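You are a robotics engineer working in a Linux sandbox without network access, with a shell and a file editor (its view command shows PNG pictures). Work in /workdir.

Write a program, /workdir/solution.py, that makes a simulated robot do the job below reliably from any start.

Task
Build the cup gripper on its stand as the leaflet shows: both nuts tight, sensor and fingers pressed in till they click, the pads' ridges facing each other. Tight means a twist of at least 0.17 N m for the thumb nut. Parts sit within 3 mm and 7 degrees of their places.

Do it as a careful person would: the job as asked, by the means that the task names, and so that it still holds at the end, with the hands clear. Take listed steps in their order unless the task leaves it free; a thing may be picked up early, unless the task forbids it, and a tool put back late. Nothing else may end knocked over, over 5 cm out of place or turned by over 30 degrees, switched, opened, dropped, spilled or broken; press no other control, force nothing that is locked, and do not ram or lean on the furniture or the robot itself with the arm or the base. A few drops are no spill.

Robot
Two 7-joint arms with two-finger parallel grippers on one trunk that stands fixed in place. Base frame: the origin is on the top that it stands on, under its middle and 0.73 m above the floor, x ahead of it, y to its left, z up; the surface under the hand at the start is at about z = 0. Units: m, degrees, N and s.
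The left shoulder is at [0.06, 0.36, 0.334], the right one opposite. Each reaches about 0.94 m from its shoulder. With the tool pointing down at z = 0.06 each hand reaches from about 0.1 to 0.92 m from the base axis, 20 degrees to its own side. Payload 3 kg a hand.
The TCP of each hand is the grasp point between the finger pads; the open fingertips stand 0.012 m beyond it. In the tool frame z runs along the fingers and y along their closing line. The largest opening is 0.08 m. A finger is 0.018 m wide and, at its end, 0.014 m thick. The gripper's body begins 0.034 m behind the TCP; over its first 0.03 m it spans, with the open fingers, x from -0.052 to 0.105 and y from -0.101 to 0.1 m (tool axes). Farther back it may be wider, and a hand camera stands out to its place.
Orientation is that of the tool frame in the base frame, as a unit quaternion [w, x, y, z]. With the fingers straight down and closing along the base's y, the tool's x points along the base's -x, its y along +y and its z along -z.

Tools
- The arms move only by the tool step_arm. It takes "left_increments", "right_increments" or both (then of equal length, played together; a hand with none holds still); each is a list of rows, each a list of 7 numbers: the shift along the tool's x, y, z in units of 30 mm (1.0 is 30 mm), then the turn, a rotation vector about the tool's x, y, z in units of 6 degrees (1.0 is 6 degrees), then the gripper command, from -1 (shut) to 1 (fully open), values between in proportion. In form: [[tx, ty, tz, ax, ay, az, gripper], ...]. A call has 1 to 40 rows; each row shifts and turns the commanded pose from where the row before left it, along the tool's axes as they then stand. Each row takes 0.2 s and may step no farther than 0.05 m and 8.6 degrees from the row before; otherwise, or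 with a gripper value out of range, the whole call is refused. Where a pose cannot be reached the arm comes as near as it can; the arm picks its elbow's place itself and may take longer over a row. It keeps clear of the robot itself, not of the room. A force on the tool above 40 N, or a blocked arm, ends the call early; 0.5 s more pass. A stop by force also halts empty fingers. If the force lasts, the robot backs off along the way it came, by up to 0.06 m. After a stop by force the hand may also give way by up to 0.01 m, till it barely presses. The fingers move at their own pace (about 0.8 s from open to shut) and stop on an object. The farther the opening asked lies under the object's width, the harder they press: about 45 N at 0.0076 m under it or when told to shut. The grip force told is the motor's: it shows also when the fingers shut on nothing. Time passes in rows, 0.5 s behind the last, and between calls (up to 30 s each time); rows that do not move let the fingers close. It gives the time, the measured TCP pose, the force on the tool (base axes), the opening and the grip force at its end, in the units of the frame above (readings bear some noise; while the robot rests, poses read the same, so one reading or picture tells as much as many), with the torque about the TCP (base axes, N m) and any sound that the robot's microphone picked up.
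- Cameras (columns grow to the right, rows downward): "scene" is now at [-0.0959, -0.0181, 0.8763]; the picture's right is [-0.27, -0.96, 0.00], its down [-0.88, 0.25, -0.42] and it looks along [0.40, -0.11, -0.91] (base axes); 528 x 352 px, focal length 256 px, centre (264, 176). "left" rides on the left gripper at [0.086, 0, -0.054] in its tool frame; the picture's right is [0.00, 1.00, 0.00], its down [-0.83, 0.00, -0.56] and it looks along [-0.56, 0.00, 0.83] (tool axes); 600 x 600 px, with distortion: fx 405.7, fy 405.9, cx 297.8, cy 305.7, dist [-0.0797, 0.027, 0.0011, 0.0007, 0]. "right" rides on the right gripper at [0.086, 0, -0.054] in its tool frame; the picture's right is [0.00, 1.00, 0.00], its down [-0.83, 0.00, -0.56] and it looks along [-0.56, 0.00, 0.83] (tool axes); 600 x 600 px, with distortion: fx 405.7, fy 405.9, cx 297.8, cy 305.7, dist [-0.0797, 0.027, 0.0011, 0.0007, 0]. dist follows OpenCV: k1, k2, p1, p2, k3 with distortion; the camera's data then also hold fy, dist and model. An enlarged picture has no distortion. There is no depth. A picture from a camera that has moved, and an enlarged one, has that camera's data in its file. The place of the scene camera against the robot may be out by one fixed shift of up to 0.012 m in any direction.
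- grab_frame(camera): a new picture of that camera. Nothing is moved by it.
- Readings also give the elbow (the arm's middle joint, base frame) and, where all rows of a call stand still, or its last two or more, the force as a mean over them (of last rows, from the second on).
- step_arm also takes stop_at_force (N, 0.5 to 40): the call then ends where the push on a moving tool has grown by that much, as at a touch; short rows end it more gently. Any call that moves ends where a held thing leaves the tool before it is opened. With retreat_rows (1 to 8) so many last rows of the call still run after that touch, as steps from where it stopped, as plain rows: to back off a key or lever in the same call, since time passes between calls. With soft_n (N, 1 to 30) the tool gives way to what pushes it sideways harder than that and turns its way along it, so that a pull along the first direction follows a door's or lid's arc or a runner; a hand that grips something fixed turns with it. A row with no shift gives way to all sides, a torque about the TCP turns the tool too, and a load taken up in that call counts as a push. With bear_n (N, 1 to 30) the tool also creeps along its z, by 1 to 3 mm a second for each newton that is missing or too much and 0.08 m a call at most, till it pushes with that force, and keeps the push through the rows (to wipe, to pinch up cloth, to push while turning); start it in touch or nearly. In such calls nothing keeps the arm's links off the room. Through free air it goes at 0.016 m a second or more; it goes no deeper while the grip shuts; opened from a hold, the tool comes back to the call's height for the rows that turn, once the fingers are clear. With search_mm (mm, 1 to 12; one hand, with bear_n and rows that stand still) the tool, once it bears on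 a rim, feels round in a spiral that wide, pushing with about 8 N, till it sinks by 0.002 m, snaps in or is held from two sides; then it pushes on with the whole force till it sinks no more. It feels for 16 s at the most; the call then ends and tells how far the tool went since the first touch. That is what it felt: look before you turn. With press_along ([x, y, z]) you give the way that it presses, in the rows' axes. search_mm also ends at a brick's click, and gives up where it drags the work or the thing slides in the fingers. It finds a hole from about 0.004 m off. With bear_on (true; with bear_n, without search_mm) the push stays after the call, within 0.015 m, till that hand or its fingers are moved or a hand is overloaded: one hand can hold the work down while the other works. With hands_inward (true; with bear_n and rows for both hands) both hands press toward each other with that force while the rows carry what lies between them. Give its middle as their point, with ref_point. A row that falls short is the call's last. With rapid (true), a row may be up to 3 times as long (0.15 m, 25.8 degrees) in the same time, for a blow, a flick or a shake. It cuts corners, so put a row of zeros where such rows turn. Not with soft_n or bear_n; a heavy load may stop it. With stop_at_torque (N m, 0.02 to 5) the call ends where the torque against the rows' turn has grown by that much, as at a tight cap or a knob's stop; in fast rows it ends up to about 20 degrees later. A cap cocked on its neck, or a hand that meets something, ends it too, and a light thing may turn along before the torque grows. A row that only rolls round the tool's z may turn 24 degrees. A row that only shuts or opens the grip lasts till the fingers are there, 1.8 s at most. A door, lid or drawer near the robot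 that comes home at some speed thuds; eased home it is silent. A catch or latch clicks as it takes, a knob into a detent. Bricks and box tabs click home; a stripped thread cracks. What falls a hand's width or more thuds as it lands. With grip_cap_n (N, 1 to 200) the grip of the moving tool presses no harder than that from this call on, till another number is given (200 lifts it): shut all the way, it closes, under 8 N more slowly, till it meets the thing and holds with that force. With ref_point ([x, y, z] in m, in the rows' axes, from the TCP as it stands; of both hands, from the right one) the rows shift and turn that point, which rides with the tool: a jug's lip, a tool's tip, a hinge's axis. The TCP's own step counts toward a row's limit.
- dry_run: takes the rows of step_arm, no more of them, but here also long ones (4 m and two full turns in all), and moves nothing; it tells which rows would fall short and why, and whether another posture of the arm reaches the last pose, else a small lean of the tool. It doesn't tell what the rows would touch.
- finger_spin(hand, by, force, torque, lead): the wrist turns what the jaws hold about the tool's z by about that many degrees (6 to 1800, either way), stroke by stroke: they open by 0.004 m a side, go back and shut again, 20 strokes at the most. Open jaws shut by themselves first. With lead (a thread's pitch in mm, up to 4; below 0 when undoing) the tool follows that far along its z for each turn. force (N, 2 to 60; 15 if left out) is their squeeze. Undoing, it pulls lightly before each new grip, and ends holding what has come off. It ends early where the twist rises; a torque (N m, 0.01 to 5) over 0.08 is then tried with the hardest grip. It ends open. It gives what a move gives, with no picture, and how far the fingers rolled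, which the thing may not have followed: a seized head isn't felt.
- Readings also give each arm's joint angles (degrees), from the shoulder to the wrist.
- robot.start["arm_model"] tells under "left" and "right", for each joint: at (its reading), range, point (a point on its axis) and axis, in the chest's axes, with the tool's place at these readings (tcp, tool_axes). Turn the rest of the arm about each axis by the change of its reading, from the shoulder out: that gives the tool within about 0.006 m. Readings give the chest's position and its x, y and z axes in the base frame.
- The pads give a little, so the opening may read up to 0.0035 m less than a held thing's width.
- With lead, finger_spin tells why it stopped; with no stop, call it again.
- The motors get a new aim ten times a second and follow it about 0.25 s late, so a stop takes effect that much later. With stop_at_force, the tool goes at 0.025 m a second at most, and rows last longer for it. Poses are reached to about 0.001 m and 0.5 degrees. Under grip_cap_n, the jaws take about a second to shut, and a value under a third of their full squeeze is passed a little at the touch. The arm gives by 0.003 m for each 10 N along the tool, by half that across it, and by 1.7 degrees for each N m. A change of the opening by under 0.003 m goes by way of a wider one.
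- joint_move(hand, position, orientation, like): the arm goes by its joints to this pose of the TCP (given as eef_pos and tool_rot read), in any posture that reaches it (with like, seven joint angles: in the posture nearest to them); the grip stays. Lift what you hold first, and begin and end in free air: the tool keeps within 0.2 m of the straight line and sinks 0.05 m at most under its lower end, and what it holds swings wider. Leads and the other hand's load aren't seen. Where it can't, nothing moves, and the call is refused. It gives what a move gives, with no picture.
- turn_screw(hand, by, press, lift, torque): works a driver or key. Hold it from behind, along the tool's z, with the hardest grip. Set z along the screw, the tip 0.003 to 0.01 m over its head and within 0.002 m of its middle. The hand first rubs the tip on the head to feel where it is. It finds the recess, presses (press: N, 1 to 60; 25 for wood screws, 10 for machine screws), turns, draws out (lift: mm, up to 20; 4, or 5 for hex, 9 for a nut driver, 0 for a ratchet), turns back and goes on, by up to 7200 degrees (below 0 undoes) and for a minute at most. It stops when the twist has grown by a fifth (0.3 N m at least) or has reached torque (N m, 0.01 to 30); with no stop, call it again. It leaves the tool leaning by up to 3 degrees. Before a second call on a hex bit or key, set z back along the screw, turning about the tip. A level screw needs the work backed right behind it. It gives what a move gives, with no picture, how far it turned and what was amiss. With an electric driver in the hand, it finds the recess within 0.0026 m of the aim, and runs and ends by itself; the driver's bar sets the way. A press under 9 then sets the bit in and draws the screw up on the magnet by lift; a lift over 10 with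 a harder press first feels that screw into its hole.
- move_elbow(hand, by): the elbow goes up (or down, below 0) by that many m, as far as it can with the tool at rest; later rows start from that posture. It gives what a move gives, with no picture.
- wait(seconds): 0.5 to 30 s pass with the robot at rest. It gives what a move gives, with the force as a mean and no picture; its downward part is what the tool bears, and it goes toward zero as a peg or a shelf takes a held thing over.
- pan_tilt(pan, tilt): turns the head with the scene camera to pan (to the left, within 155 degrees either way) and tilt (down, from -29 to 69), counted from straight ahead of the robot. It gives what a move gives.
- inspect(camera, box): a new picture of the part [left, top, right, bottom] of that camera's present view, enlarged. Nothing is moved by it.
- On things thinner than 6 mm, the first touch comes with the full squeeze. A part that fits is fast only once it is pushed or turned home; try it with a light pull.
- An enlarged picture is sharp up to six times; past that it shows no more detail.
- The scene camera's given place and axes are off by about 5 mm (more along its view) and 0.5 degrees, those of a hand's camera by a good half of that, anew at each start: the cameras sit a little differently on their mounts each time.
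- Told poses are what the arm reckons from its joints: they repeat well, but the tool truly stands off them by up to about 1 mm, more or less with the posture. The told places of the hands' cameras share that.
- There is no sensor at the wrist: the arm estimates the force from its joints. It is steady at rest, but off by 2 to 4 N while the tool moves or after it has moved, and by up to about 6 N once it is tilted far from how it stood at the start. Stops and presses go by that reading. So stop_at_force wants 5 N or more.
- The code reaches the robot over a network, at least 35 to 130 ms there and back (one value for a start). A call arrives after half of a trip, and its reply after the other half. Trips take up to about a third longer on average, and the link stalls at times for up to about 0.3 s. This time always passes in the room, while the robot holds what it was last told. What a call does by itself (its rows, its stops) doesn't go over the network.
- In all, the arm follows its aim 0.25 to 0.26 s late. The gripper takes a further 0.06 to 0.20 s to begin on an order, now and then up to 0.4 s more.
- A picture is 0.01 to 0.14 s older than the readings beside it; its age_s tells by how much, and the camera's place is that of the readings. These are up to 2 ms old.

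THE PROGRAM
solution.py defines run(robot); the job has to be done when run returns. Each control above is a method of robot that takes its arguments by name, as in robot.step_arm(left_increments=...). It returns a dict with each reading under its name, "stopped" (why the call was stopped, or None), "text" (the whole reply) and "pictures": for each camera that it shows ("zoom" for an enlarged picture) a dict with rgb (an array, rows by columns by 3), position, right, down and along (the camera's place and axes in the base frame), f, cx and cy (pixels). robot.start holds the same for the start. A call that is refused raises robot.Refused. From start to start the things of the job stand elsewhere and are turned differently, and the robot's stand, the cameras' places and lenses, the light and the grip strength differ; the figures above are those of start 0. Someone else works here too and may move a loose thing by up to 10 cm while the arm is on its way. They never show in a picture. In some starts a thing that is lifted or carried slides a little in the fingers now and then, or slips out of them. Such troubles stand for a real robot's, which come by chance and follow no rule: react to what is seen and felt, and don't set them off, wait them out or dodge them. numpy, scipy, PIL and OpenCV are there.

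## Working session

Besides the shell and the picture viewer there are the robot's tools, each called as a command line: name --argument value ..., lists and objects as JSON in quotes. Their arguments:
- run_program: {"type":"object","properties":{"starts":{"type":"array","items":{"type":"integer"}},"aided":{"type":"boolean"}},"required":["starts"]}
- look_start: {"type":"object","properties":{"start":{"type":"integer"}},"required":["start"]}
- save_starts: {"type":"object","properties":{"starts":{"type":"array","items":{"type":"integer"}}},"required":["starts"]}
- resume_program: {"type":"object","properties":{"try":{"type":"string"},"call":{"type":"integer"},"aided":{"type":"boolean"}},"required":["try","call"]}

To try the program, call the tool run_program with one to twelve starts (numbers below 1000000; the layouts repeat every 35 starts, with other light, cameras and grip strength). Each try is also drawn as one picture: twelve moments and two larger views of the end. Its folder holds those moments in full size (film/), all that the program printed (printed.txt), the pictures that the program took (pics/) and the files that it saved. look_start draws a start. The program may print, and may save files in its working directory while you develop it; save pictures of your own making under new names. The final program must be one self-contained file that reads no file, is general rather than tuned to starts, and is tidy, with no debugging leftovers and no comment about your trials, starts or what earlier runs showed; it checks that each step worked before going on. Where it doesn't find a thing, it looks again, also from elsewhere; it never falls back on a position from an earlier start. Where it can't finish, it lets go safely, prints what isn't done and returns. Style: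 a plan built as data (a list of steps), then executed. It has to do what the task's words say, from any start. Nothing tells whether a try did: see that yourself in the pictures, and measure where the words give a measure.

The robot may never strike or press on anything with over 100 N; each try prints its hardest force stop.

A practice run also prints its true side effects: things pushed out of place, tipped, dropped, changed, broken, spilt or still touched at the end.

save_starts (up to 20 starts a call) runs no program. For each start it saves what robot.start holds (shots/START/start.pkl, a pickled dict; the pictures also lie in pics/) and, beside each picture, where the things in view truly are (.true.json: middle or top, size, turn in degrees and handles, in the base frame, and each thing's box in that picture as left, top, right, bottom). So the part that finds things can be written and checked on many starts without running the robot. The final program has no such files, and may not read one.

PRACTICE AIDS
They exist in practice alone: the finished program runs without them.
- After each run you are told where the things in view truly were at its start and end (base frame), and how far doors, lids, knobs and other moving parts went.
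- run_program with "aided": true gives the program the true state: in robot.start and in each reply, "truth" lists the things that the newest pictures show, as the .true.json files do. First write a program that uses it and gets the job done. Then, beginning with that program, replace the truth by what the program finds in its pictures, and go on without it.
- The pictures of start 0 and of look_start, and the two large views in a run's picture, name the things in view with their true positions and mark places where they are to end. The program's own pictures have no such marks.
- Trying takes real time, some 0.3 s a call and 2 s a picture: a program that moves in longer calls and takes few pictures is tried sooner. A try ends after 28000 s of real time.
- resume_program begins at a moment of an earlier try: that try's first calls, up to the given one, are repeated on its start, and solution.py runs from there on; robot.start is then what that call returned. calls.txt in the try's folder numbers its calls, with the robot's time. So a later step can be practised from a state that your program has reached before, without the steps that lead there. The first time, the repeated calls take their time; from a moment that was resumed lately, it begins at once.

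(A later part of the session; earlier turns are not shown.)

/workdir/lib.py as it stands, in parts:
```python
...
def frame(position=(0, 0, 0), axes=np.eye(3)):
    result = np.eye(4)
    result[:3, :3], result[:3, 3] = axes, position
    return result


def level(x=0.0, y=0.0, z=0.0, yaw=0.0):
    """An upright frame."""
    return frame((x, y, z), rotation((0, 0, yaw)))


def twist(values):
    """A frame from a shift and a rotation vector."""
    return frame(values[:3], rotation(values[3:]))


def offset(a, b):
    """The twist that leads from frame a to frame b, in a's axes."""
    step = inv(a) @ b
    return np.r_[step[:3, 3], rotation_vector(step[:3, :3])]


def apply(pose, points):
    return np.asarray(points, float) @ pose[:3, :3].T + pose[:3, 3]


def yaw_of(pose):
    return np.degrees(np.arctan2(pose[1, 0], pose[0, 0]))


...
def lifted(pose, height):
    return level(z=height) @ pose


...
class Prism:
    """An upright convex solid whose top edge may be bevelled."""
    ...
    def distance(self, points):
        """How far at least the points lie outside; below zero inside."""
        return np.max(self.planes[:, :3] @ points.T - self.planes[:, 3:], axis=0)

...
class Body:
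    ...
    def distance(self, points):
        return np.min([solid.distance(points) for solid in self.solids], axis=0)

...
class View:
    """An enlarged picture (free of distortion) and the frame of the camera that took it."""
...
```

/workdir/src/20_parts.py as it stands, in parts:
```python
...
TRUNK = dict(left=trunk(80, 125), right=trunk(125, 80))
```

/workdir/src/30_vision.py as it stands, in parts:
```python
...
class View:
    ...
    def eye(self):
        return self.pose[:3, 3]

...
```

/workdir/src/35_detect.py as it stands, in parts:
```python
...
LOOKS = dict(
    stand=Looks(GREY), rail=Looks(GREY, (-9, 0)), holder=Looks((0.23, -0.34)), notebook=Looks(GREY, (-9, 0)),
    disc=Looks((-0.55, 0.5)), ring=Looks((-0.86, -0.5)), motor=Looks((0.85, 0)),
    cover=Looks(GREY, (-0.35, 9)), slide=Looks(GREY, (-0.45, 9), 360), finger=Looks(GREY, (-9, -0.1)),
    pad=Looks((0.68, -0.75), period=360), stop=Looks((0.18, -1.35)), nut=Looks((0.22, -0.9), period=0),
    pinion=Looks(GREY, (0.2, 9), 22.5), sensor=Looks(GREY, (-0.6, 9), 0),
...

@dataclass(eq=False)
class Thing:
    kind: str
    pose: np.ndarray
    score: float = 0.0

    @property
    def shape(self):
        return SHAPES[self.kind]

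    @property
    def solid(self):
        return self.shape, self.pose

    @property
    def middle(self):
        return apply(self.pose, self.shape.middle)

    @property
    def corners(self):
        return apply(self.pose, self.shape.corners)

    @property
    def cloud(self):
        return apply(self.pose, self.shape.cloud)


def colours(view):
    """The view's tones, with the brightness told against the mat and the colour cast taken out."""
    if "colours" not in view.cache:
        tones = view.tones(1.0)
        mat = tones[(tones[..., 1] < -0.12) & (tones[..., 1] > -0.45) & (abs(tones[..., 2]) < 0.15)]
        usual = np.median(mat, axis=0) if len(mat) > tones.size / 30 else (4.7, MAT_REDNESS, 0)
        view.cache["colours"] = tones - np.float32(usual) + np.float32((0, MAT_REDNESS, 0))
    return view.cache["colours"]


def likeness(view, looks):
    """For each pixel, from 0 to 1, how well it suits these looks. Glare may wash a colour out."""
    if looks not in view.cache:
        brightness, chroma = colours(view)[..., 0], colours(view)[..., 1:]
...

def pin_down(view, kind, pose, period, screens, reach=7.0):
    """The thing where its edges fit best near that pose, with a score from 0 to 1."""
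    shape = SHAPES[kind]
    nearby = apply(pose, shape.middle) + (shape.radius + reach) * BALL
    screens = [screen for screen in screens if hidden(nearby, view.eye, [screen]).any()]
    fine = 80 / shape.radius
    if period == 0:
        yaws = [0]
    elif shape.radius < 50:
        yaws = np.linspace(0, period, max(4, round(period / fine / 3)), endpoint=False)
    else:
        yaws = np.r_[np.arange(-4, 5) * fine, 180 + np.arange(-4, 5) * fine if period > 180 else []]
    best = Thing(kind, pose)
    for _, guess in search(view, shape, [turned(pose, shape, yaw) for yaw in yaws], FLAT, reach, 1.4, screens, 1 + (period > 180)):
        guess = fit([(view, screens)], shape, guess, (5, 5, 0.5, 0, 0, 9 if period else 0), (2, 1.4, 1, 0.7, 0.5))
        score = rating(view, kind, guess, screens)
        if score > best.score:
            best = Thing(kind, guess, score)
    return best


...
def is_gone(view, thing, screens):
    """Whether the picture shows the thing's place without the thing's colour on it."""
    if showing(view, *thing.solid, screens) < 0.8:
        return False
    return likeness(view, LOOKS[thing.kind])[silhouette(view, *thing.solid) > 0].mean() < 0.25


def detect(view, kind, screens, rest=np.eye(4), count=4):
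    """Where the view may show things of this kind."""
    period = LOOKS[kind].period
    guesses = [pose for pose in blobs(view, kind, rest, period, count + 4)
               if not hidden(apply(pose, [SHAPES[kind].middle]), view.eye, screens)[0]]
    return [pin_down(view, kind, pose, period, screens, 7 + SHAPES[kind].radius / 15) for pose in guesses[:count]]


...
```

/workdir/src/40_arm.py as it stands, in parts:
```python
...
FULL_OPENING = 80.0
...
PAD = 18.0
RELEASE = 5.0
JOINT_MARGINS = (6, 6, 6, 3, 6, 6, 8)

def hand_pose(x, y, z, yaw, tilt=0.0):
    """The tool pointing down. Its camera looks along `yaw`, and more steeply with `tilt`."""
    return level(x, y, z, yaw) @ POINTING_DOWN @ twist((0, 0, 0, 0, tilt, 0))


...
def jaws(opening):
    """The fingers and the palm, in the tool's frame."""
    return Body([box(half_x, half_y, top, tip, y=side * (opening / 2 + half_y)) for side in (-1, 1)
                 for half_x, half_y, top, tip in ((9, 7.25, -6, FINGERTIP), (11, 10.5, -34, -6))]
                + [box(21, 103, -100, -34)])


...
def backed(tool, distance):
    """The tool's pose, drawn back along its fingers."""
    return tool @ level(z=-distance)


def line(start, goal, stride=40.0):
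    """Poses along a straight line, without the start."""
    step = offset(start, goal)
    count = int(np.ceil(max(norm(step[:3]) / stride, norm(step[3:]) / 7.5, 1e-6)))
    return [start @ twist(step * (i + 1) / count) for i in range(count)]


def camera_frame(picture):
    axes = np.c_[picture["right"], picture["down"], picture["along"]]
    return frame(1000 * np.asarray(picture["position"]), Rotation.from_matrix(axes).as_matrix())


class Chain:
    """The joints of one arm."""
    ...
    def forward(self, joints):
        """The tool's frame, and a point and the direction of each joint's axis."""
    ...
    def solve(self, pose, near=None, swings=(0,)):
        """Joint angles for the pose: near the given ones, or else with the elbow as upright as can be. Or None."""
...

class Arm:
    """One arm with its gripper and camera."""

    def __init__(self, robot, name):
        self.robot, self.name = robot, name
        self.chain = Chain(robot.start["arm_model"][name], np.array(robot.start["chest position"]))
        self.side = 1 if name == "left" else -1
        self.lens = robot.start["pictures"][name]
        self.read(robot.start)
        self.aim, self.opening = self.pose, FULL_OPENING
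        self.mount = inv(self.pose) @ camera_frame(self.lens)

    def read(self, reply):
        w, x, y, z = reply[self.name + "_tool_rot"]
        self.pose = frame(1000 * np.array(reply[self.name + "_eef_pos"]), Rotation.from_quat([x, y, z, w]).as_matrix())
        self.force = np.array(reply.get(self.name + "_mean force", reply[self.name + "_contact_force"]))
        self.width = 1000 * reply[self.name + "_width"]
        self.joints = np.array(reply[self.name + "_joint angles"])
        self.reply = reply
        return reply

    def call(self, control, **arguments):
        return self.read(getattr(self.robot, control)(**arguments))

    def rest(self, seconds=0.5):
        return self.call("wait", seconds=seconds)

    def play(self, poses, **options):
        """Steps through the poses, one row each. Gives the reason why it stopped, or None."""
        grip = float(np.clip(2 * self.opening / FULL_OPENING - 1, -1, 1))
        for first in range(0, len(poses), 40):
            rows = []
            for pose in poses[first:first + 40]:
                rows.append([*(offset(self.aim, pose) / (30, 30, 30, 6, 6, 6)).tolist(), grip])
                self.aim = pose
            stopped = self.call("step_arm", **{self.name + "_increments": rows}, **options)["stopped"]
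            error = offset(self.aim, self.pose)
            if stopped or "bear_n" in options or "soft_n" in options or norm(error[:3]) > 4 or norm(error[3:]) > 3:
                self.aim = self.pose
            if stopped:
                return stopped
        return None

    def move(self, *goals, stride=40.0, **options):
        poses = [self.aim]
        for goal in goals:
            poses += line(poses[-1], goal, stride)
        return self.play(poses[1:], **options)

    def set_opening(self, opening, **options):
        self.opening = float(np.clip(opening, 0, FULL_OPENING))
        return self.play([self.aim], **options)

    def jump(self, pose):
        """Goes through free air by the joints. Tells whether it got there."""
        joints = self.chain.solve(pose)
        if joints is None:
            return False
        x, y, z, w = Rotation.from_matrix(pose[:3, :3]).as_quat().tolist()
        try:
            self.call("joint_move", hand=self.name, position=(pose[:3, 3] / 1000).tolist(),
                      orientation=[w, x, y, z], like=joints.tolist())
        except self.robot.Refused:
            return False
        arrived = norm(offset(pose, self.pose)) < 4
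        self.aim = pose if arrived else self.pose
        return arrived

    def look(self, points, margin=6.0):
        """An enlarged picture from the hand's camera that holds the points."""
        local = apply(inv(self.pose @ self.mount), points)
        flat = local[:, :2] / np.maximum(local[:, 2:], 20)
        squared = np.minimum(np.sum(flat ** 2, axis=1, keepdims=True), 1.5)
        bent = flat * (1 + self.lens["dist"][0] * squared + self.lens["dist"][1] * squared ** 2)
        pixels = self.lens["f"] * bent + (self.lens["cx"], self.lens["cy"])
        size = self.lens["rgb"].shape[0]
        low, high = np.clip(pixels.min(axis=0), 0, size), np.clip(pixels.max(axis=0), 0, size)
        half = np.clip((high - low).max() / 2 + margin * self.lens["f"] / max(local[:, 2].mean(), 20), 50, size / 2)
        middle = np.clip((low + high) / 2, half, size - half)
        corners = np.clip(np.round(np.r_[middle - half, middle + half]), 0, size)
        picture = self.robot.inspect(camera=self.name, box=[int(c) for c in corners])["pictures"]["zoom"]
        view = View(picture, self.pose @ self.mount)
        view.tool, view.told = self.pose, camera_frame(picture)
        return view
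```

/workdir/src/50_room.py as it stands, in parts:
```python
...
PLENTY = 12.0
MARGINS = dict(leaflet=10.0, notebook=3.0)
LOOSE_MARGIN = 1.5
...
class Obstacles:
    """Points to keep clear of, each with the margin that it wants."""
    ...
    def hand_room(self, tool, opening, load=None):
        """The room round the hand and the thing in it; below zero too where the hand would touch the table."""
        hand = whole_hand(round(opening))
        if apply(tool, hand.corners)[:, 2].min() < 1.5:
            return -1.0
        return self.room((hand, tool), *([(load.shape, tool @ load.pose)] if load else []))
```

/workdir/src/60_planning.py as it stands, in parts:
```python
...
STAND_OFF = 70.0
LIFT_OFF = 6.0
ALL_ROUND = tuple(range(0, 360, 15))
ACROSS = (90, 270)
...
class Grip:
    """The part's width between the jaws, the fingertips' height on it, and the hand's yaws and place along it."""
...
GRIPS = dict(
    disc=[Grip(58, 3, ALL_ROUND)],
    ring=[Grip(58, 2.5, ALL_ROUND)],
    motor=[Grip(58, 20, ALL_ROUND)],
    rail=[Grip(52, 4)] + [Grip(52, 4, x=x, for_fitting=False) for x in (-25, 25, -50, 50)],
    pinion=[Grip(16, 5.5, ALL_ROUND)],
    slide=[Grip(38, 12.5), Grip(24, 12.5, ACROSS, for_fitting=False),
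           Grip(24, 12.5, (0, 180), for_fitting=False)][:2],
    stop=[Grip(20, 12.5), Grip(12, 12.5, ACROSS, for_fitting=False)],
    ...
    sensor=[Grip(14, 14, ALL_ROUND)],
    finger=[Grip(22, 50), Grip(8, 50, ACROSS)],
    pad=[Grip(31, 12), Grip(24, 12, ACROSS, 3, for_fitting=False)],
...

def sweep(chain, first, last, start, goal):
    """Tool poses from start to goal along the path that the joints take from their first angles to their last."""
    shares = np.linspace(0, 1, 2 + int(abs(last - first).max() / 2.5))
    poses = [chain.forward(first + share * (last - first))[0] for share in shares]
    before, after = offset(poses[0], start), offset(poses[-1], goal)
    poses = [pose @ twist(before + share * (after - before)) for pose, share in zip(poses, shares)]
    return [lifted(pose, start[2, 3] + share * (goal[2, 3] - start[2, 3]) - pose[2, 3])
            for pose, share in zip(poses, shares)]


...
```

```bash
cd /workdir && python3 - <<'E'
p='/workdir/src/40_arm.py'; s=open(p).read()
i=s.index("class Arm:")
s=s[:i]+'''class Arm:
    """One arm with its gripper and camera. `aim` is the pose that it was last told to take."""

    def __init__(self, robot, name):
        self.robot, self.name = robot, name
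        self.chain = Chain(robot.start["arm_model"][name], np.array(robot.start["chest position"]))
        self.side = 1 if name == "left" else -1
        self.lens = robot.start["pictures"][name]
        self.read(robot.start)
        self.aim, self.opening, self.load, self.still = self.pose, FULL_OPENING, None, True
        self.mount = inv(self.pose) @ camera_frame(self.lens)
        self.parking = level(*self.chain.base, 0, 60 * self.side) @ hand_pose(420, 0, 380, 0)

    def read(self, reply):
        w, x, y, z = reply[self.name + "_tool_rot"]
        self.pose = frame(1000 * np.array(reply[self.name + "_eef_pos"]), Rotation.from_quat([x, y, z, w]).as_matrix())
        self.width = 1000 * reply[self.name + "_width"]
        self.joints = np.array(reply[self.name + "_joint angles"])
        self.text = reply["text"]
        self.force = np.array(reply[self.name + "_contact_force"]); self.reply = reply  # dev
        return reply

    def call(self, control, **arguments):
        self.still = control == "wait"
        return self.read(getattr(self.robot, control)(**arguments))

    def rows(self, poses):
        grip = float(np.clip(2 * self.opening / FULL_OPENING - 1, -1, 1))
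        steps = [offset(a, b) / ROW_UNITS for a, b in zip([self.aim] + poses, poses)]
        return {self.name + "_increments": [[*step.tolist(), grip] for step in steps]}

    def play(self, poses, **options):
        """Steps through the poses, one row each. Tells whether it got to the last one."""
        for first in range(0, len(poses), MOST_ROWS):
            some = poses[first:first + MOST_ROWS]
            stopped = self.call("step_arm", **self.rows(some), **options)["stopped"]
            error = offset(some[-1], self.pose)
            if stopped or norm(error[:3]) > 12 or norm(error[3:]) > 5:
                trace("   stop", self.name, (stopped or self.text[:200])[:110], error)  # dev
                self.aim = self.pose
                return False
            self.aim = some[-1]
        return True

    def move(self, *goals, stride=40.0, **options):
        poses = [self.aim]
        for goal in goals:
            poses += line(poses[-1], goal, stride)
        return self.play(poses[1:], **options)

    def follow(self, path):
        """Moves along closely spaced poses in rows of full length."""
        kept = [self.aim]
        for pose, after in zip(path, path[1:]):
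            if len(line(kept[-1], after)) > 1:
                kept.append(pose)
        return self.move(*kept[1:], path[-1])

    def can_follow(self, path):
        """Whether the robot finds that it can take the path without touching itself."""
        some = [path[int(i)] for i in np.linspace(0, len(path) - 1, min(len(path), MOST_ROWS))]
        try:
            text = self.robot.dry_run(**self.rows(some))["text"]
        except self.robot.Refused as e:
            trace("   refused", e)  # dev
            return False
        trace("   dry", text[:300])  # dev
        return True

    def settle(self, goal):
        """Goes to a pose nearby, and takes out the miss that friction leaves."""
        arrived = self.move(goal, stride=10, stop_at_force=12)
        for _ in range(4):
            miss = offset(self.pose, goal)
            trace("   miss", miss)  # dev
            if not arrived or norm(miss[:3]) < 0.35 and norm(miss[3:]) < 0.3:
                break
            arrived = self.move(self.aim @ twist(0.8 * miss))
        return arrived

    def set_opening(self, opening, **options):
        self.opening = float(np.clip(opening, 0, FULL_OPENING))
        return self.play([self.aim], **options)

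    def jump(self, pose):
        """Goes through free air by the joints. Tells whether it got there."""
        joints = self.chain.solve(pose)
        if joints is None:
            return False
        x, y, z, w = Rotation.from_matrix(pose[:3, :3]).as_quat().tolist()
        try:
            self.call("joint_move", hand=self.name, position=(pose[:3, 3] / 1000).tolist(),
                      orientation=[w, x, y, z], like=joints.tolist())
        except self.robot.Refused:
            return False
        arrived = norm(offset(pose, self.pose)) < 4
        self.aim = pose if arrived else self.pose
        return arrived

    def picture(self, corners):
        """An enlarged picture of that part of the hand camera's view, taken at rest."""
        if not self.still:
            self.call("wait", seconds=0.5)
        reply = self.robot.inspect(camera=self.name, box=[int(round(corner)) for corner in corners])
        return View(reply["pictures"]["zoom"], self.pose @ self.mount)

    def look(self, points, margin=6.0):
        """An enlarged picture that holds the points."""
        local = apply(inv(self.pose @ self.mount), points)
        flat = local[:, :2] / np.maximum(local[:, 2:], 20)
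        squared = np.minimum(np.sum(flat ** 2, axis=1, keepdims=True), 1.5)
        bent = flat * (1 + self.lens["dist"][0] * squared + self.lens["dist"][1] * squared ** 2)
        pixels = self.lens["f"] * bent + (self.lens["cx"], self.lens["cy"])
        size = self.lens["rgb"].shape[0]
        low, high = np.clip(pixels.min(axis=0), 0, size), np.clip(pixels.max(axis=0), 0, size)
        half = np.clip((high - low).max() / 2 + margin * self.lens["f"] / max(local[:, 2].mean(), 20), 50, size / 2)
        middle = np.clip((low + high) / 2, half, size - half)
        return self.picture(np.r_[middle - half, middle + half])

    def screens(self):
        """What of the hand and its load may hide things from its camera."""
        return [(jaws(round(self.width)), self.pose)] + ([self.load.seen_from(self.pose).solid] if self.load else [])
'''
s=s.replace("JOINT_MARGINS =","ROW_UNITS = (30, 30, 30, 6, 6, 6)\nMOST_ROWS = 40\nJOINT_MARGINS =")
open(p,'w').write(s)
p='/workdir/src/35_detect.py'; s=open(p).read()
s=s.replace('''        return apply(self.pose, self.shape.cloud)
''','''        return apply(self.pose, self.shape.cloud)

    def seen_from(self, carrier):
        """The thing in the base frame, where its own pose is told in the frame of what carries it."""
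        return Thing(self.kind, carrier @ self.pose, self.score)
''')
open(p,'w').write(s)
p='/workdir/src/50_room.py'; s=open(p).read()
s=s.replace("leaflet=10.0","leaflet=5.0")
s=s.replace("*([(load.shape, tool @ load.pose)] if load else [])","*([load.seen_from(tool).solid] if load else [])")
s+='''
    def clear_of_forearm(self, points):
        """Whether the arm keeps clear from its elbow to its wrist, given the points of its joints."""
        return self.tree.query(np.linspace(points[3], points[5], 8))[0].min() > 62
'''
open(p,'w').write(s)

p='/workdir/src/60_planning.py'; s=open(p).read()
s=s.replace('''    slide=[Grip(38, 12.5), Grip(24, 12.5, ACROSS, for_fitting=False),
           Grip(24, 12.5, (0, 180), for_fitting=False)][:2],''','''    slide=[Grip(38, 12.5), Grip(24, 12.5, ACROSS, for_fitting=False)],''')
s=s.replace("Grip(22, 50), Grip(8, 50, ACROSS)","Grip(22, 36), Grip(8, 36, ACROSS)")
i=s.index("@dataclass(eq=False)\nclass Grasp"); j=s.index("def sweep(")
s=s[:i]+'''@dataclass(eq=False)
class Grasp:
    """One way to take a part: with which arm, where the tool goes, and how far the jaws are open on the way.

    Jaws that come at a skew turn the part as they shut."""
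    arm: Arm
    part: Thing
    grip: Grip
    tool: np.ndarray
    skew: float
    opening: float
    cost: float

    @property
    def load(self):
        """The part in the tool's frame."""
        return Load(self.part.kind, inv(self.tool) @ self.part.pose, grip=self.grip)


@dataclass(eq=False)
class Load(Thing):
    """A part in the jaws, with its pose in the tool's frame. `bias` is what a fit of it is off by when it has not slid."""
    grip: Grip = None
    bias: np.ndarray = field(default_factory=level)


def strain(arm, obstacles, *poses):
    """How awkward a run of tool poses is for the arm with its elbow up; infinite where it is out of reach."""
    joints, worst = None, 0.0
    for pose in poses:
        joints = arm.chain.solve(pose, joints)
        if joints is None or abs(joints[2]) > 25 or not obstacles.clear_of_forearm(arm.chain.forward(joints)[1]):
            return np.inf
        spare = np.minimum(joints - arm.chain.range[:, 0], arm.chain.range[:, 1] - joints)
        worst = max(worst, np.sum(np.maximum(20 - spare, 0)) + max(50 - joints[3], 0) + abs(joints[2]) / 2)
    return worst


def way_out(tool, kind):
    """The poses by which a part is lifted off the table or out of its socket."""
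    return [lifted(backed(tool, distance), LIFT_OFF.get(kind, 6)) for distance in (0, 12, 30, STAND_OFF)]


def grasps(part, obstacles, tilt, skews=(0,)):
    """The ways to take the part with the hand at that tilt. `obstacles` holds those of each arm."""
    for arm, grip, skew in itertools.product(obstacles, GRIPS[part.kind], skews):
        for yaw in grip.yaws if skew == 0 or grip.yaws is not ALL_ROUND else ():
            tool = grip.tool(part.pose, yaw + skew, tilt)
            cost = np.inf if tool is None else strain(arm, obstacles[arm], tool, backed(tool, STAND_OFF + 10))
            if cost == np.inf:
                continue
            width = (grip.width + PAD * abs(np.sin(np.radians(skew)))) / np.cos(np.radians(skew))
            for slack in (14, 8, 5):
                opening = min(width + slack, FULL_OPENING)
                room = min(obstacles[arm].hand_room(backed(tool, way), opening) for way in (0, 20, 45, STAND_OFF))
                if room > 1.5:
                    break
            cost += abs(tilt) + abs(skew) + abs(grip.x) / 3 + 2 * (14 - slack) + 40 / (1 + max(room, 0))
            grasp = Grasp(arm, part, grip, tool, skew, opening, cost)
            if room > 0 and opening > width + 4 and all(obstacles[arm].hand_room(pose, grip.width, grasp.load) > -1
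                                                        for pose in way_out(tool, part.kind)[1:]):
                yield grasp


@dataclass(eq=False)
class Fitting:
    """How a held part goes on the stand: its seat in the stand's frame, and how far above it the jaws let go."""
    seat: np.ndarray
    drop: float
    cost: float


def best_fitting(arm, load, step, seats, stand, obstacles):
    """The easiest way to bring a part, as it is held, to one of the seats; or None."""
    period = LOOKS[load.kind].period
    turns = (0, 180) if period == 180 else (0,)
    if period < 90:
        turns = np.array([0, 180]) - yaw_of(inv(load.pose) @ level(yaw=90)) + 90
    found = []
    for seat, turn in itertools.product(seats if load.grip.for_fitting else (), turns):
        tool = stand @ seat @ level(yaw=turn) @ inv(load.pose)
        lean = np.degrees(np.arccos(min(-tool[2, 2], 1)))
        if lean > step.lean:
            continue
        rolls = [level(yaw=roll) for roll in step.rolls]
        cost = strain(arm, obstacles, lifted(tool, step.entry + 40), tool, *(tool @ roll for roll in rolls))
        for drop in np.arange(0, step.drop + 0.1, 1.0) if cost < np.inf else ():
            if all(obstacles.hand_room(backed(lifted(tool, drop), way), load.grip.width + RELEASE) > 0.4
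                   for way in (0, 15, 45)):
                found.append(Fitting(seat @ level(yaw=turn), drop, cost + lean + 2 * drop))
                break
    return min(found, key=lambda fitting: fitting.cost, default=None)


'''+s[j:]
s=s.replace("LIFT_OFF = 6.0","LIFT_OFF = dict(finger=22)")
open(p,'w').write(s)
E
cat > src/55_table.py <<'E'
# --------------------------------------------------------------- the table

LIKELY = 0.22
SOCKETS = [level(x, 0, 12) for x in (-62, 62)]


def overlap(a, b):
    """Whether two things would stand in each other."""
    if norm(a.middle - b.middle) > a.shape.radius + b.shape.radius or {a.kind, b.kind} == {"finger", "holder"}:
        return False
    small, large = sorted((a, b), key=lambda thing: thing.shape.radius)
    points = small.cloud[::5]
    shadow = np.any([Prism(solid.outline, -999, 999).distance(apply(inv(large.pose), points)) < 1
                     for solid in large.shape.solids], axis=0)
    return shadow.mean() > 0.25 and points[:, 2].min() < large.corners[:, 2].max() - 2


class Table:
    """What is known of the things on the table. The poses of the built ones are told in the stand's frame."""

    def __init__(self):
        self.loose, self.leaflet, self.stand = [], None, None
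        self.built = [Thing("stand", np.eye(4))]

    @property
    def assembly(self):
        return [thing.seen_from(self.stand) for thing in self.built]

    def of_kind(self, kind):
        return sorted((thing for thing in self.loose if thing.kind == kind), key=lambda thing: -thing.score)

    def obstacles(self, arm, but=None, more=()):
        return Obstacles(arm, [thing for thing in self.loose if thing is not but] + [self.leaflet],
                         self.assembly + list(more))

    def screens(self, arm):
        """What is sure to be there and may hide things from the arm's camera."""
        return arm.screens() + [thing.solid for thing in self.assembly + [self.leaflet]] + [(TRUNK[arm.name], np.eye(4))]

    def take_in(self, view, screens, kinds):
        """Brings the things of these kinds up to date from a picture."""
        found = [thing for kind in kinds - {"finger"} for thing in detect(view, kind, screens)]
        for holder in found:
            if holder.kind == "holder" and holder.score > LIKELY:
                found += [pin_down(view, "finger", holder.pose @ socket, 180, screens, 2, (0,)) for socket in SOCKETS]
        known = [thing for thing in self.loose if not is_gone(view, thing, screens)]
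        self.loose = []
        for thing in sorted(found + known, key=lambda thing: -thing.score * (1.4 if thing in found else 1)
                            * (1 + thing.shape.radius / 100)):
            if thing.score > LIKELY and not any(overlap(thing, other) for other in self.loose):
                self.loose.append(thing)
E
python3 - <<'E'
p='/workdir/src/35_detect.py'; s=open(p).read()
s=s.replace("def pin_down(view, kind, pose, period, screens, reach=7.0):","def pin_down(view, kind, pose, period, screens, reach, yaws=None):")
s=s.replace('''    fine = 80 / shape.radius
    if period == 0:
        yaws = [0]
    elif shape.radius < 50:
        yaws = np.linspace(0, period, max(4, round(period / fine / 3)), endpoint=False)
    else:
        yaws = np.r_[np.arange(-4, 5) * fine, 180 + np.arange(-4, 5) * fine if period > 180 else []]
''','''    yaws = likely_yaws(shape, period) if yaws is None else yaws
''')
s=s.replace("def pin_down(",'''def likely_yaws(shape, period):
    """Turns to try from a coarse guess: all round for a small thing, a few degrees for a long one."""
    fine = 80 / shape.radius
    if shape.radius < 50:
        return np.linspace(0, period, max(4, round(period / fine / 3)), endpoint=False) if period else [0]
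    return np.add.outer(np.arange(0, period, 180), np.arange(-5, 6) * fine).ravel()


def pin_down(''')
open(p,'w').write(s)
E
```

```text
(no output)
```

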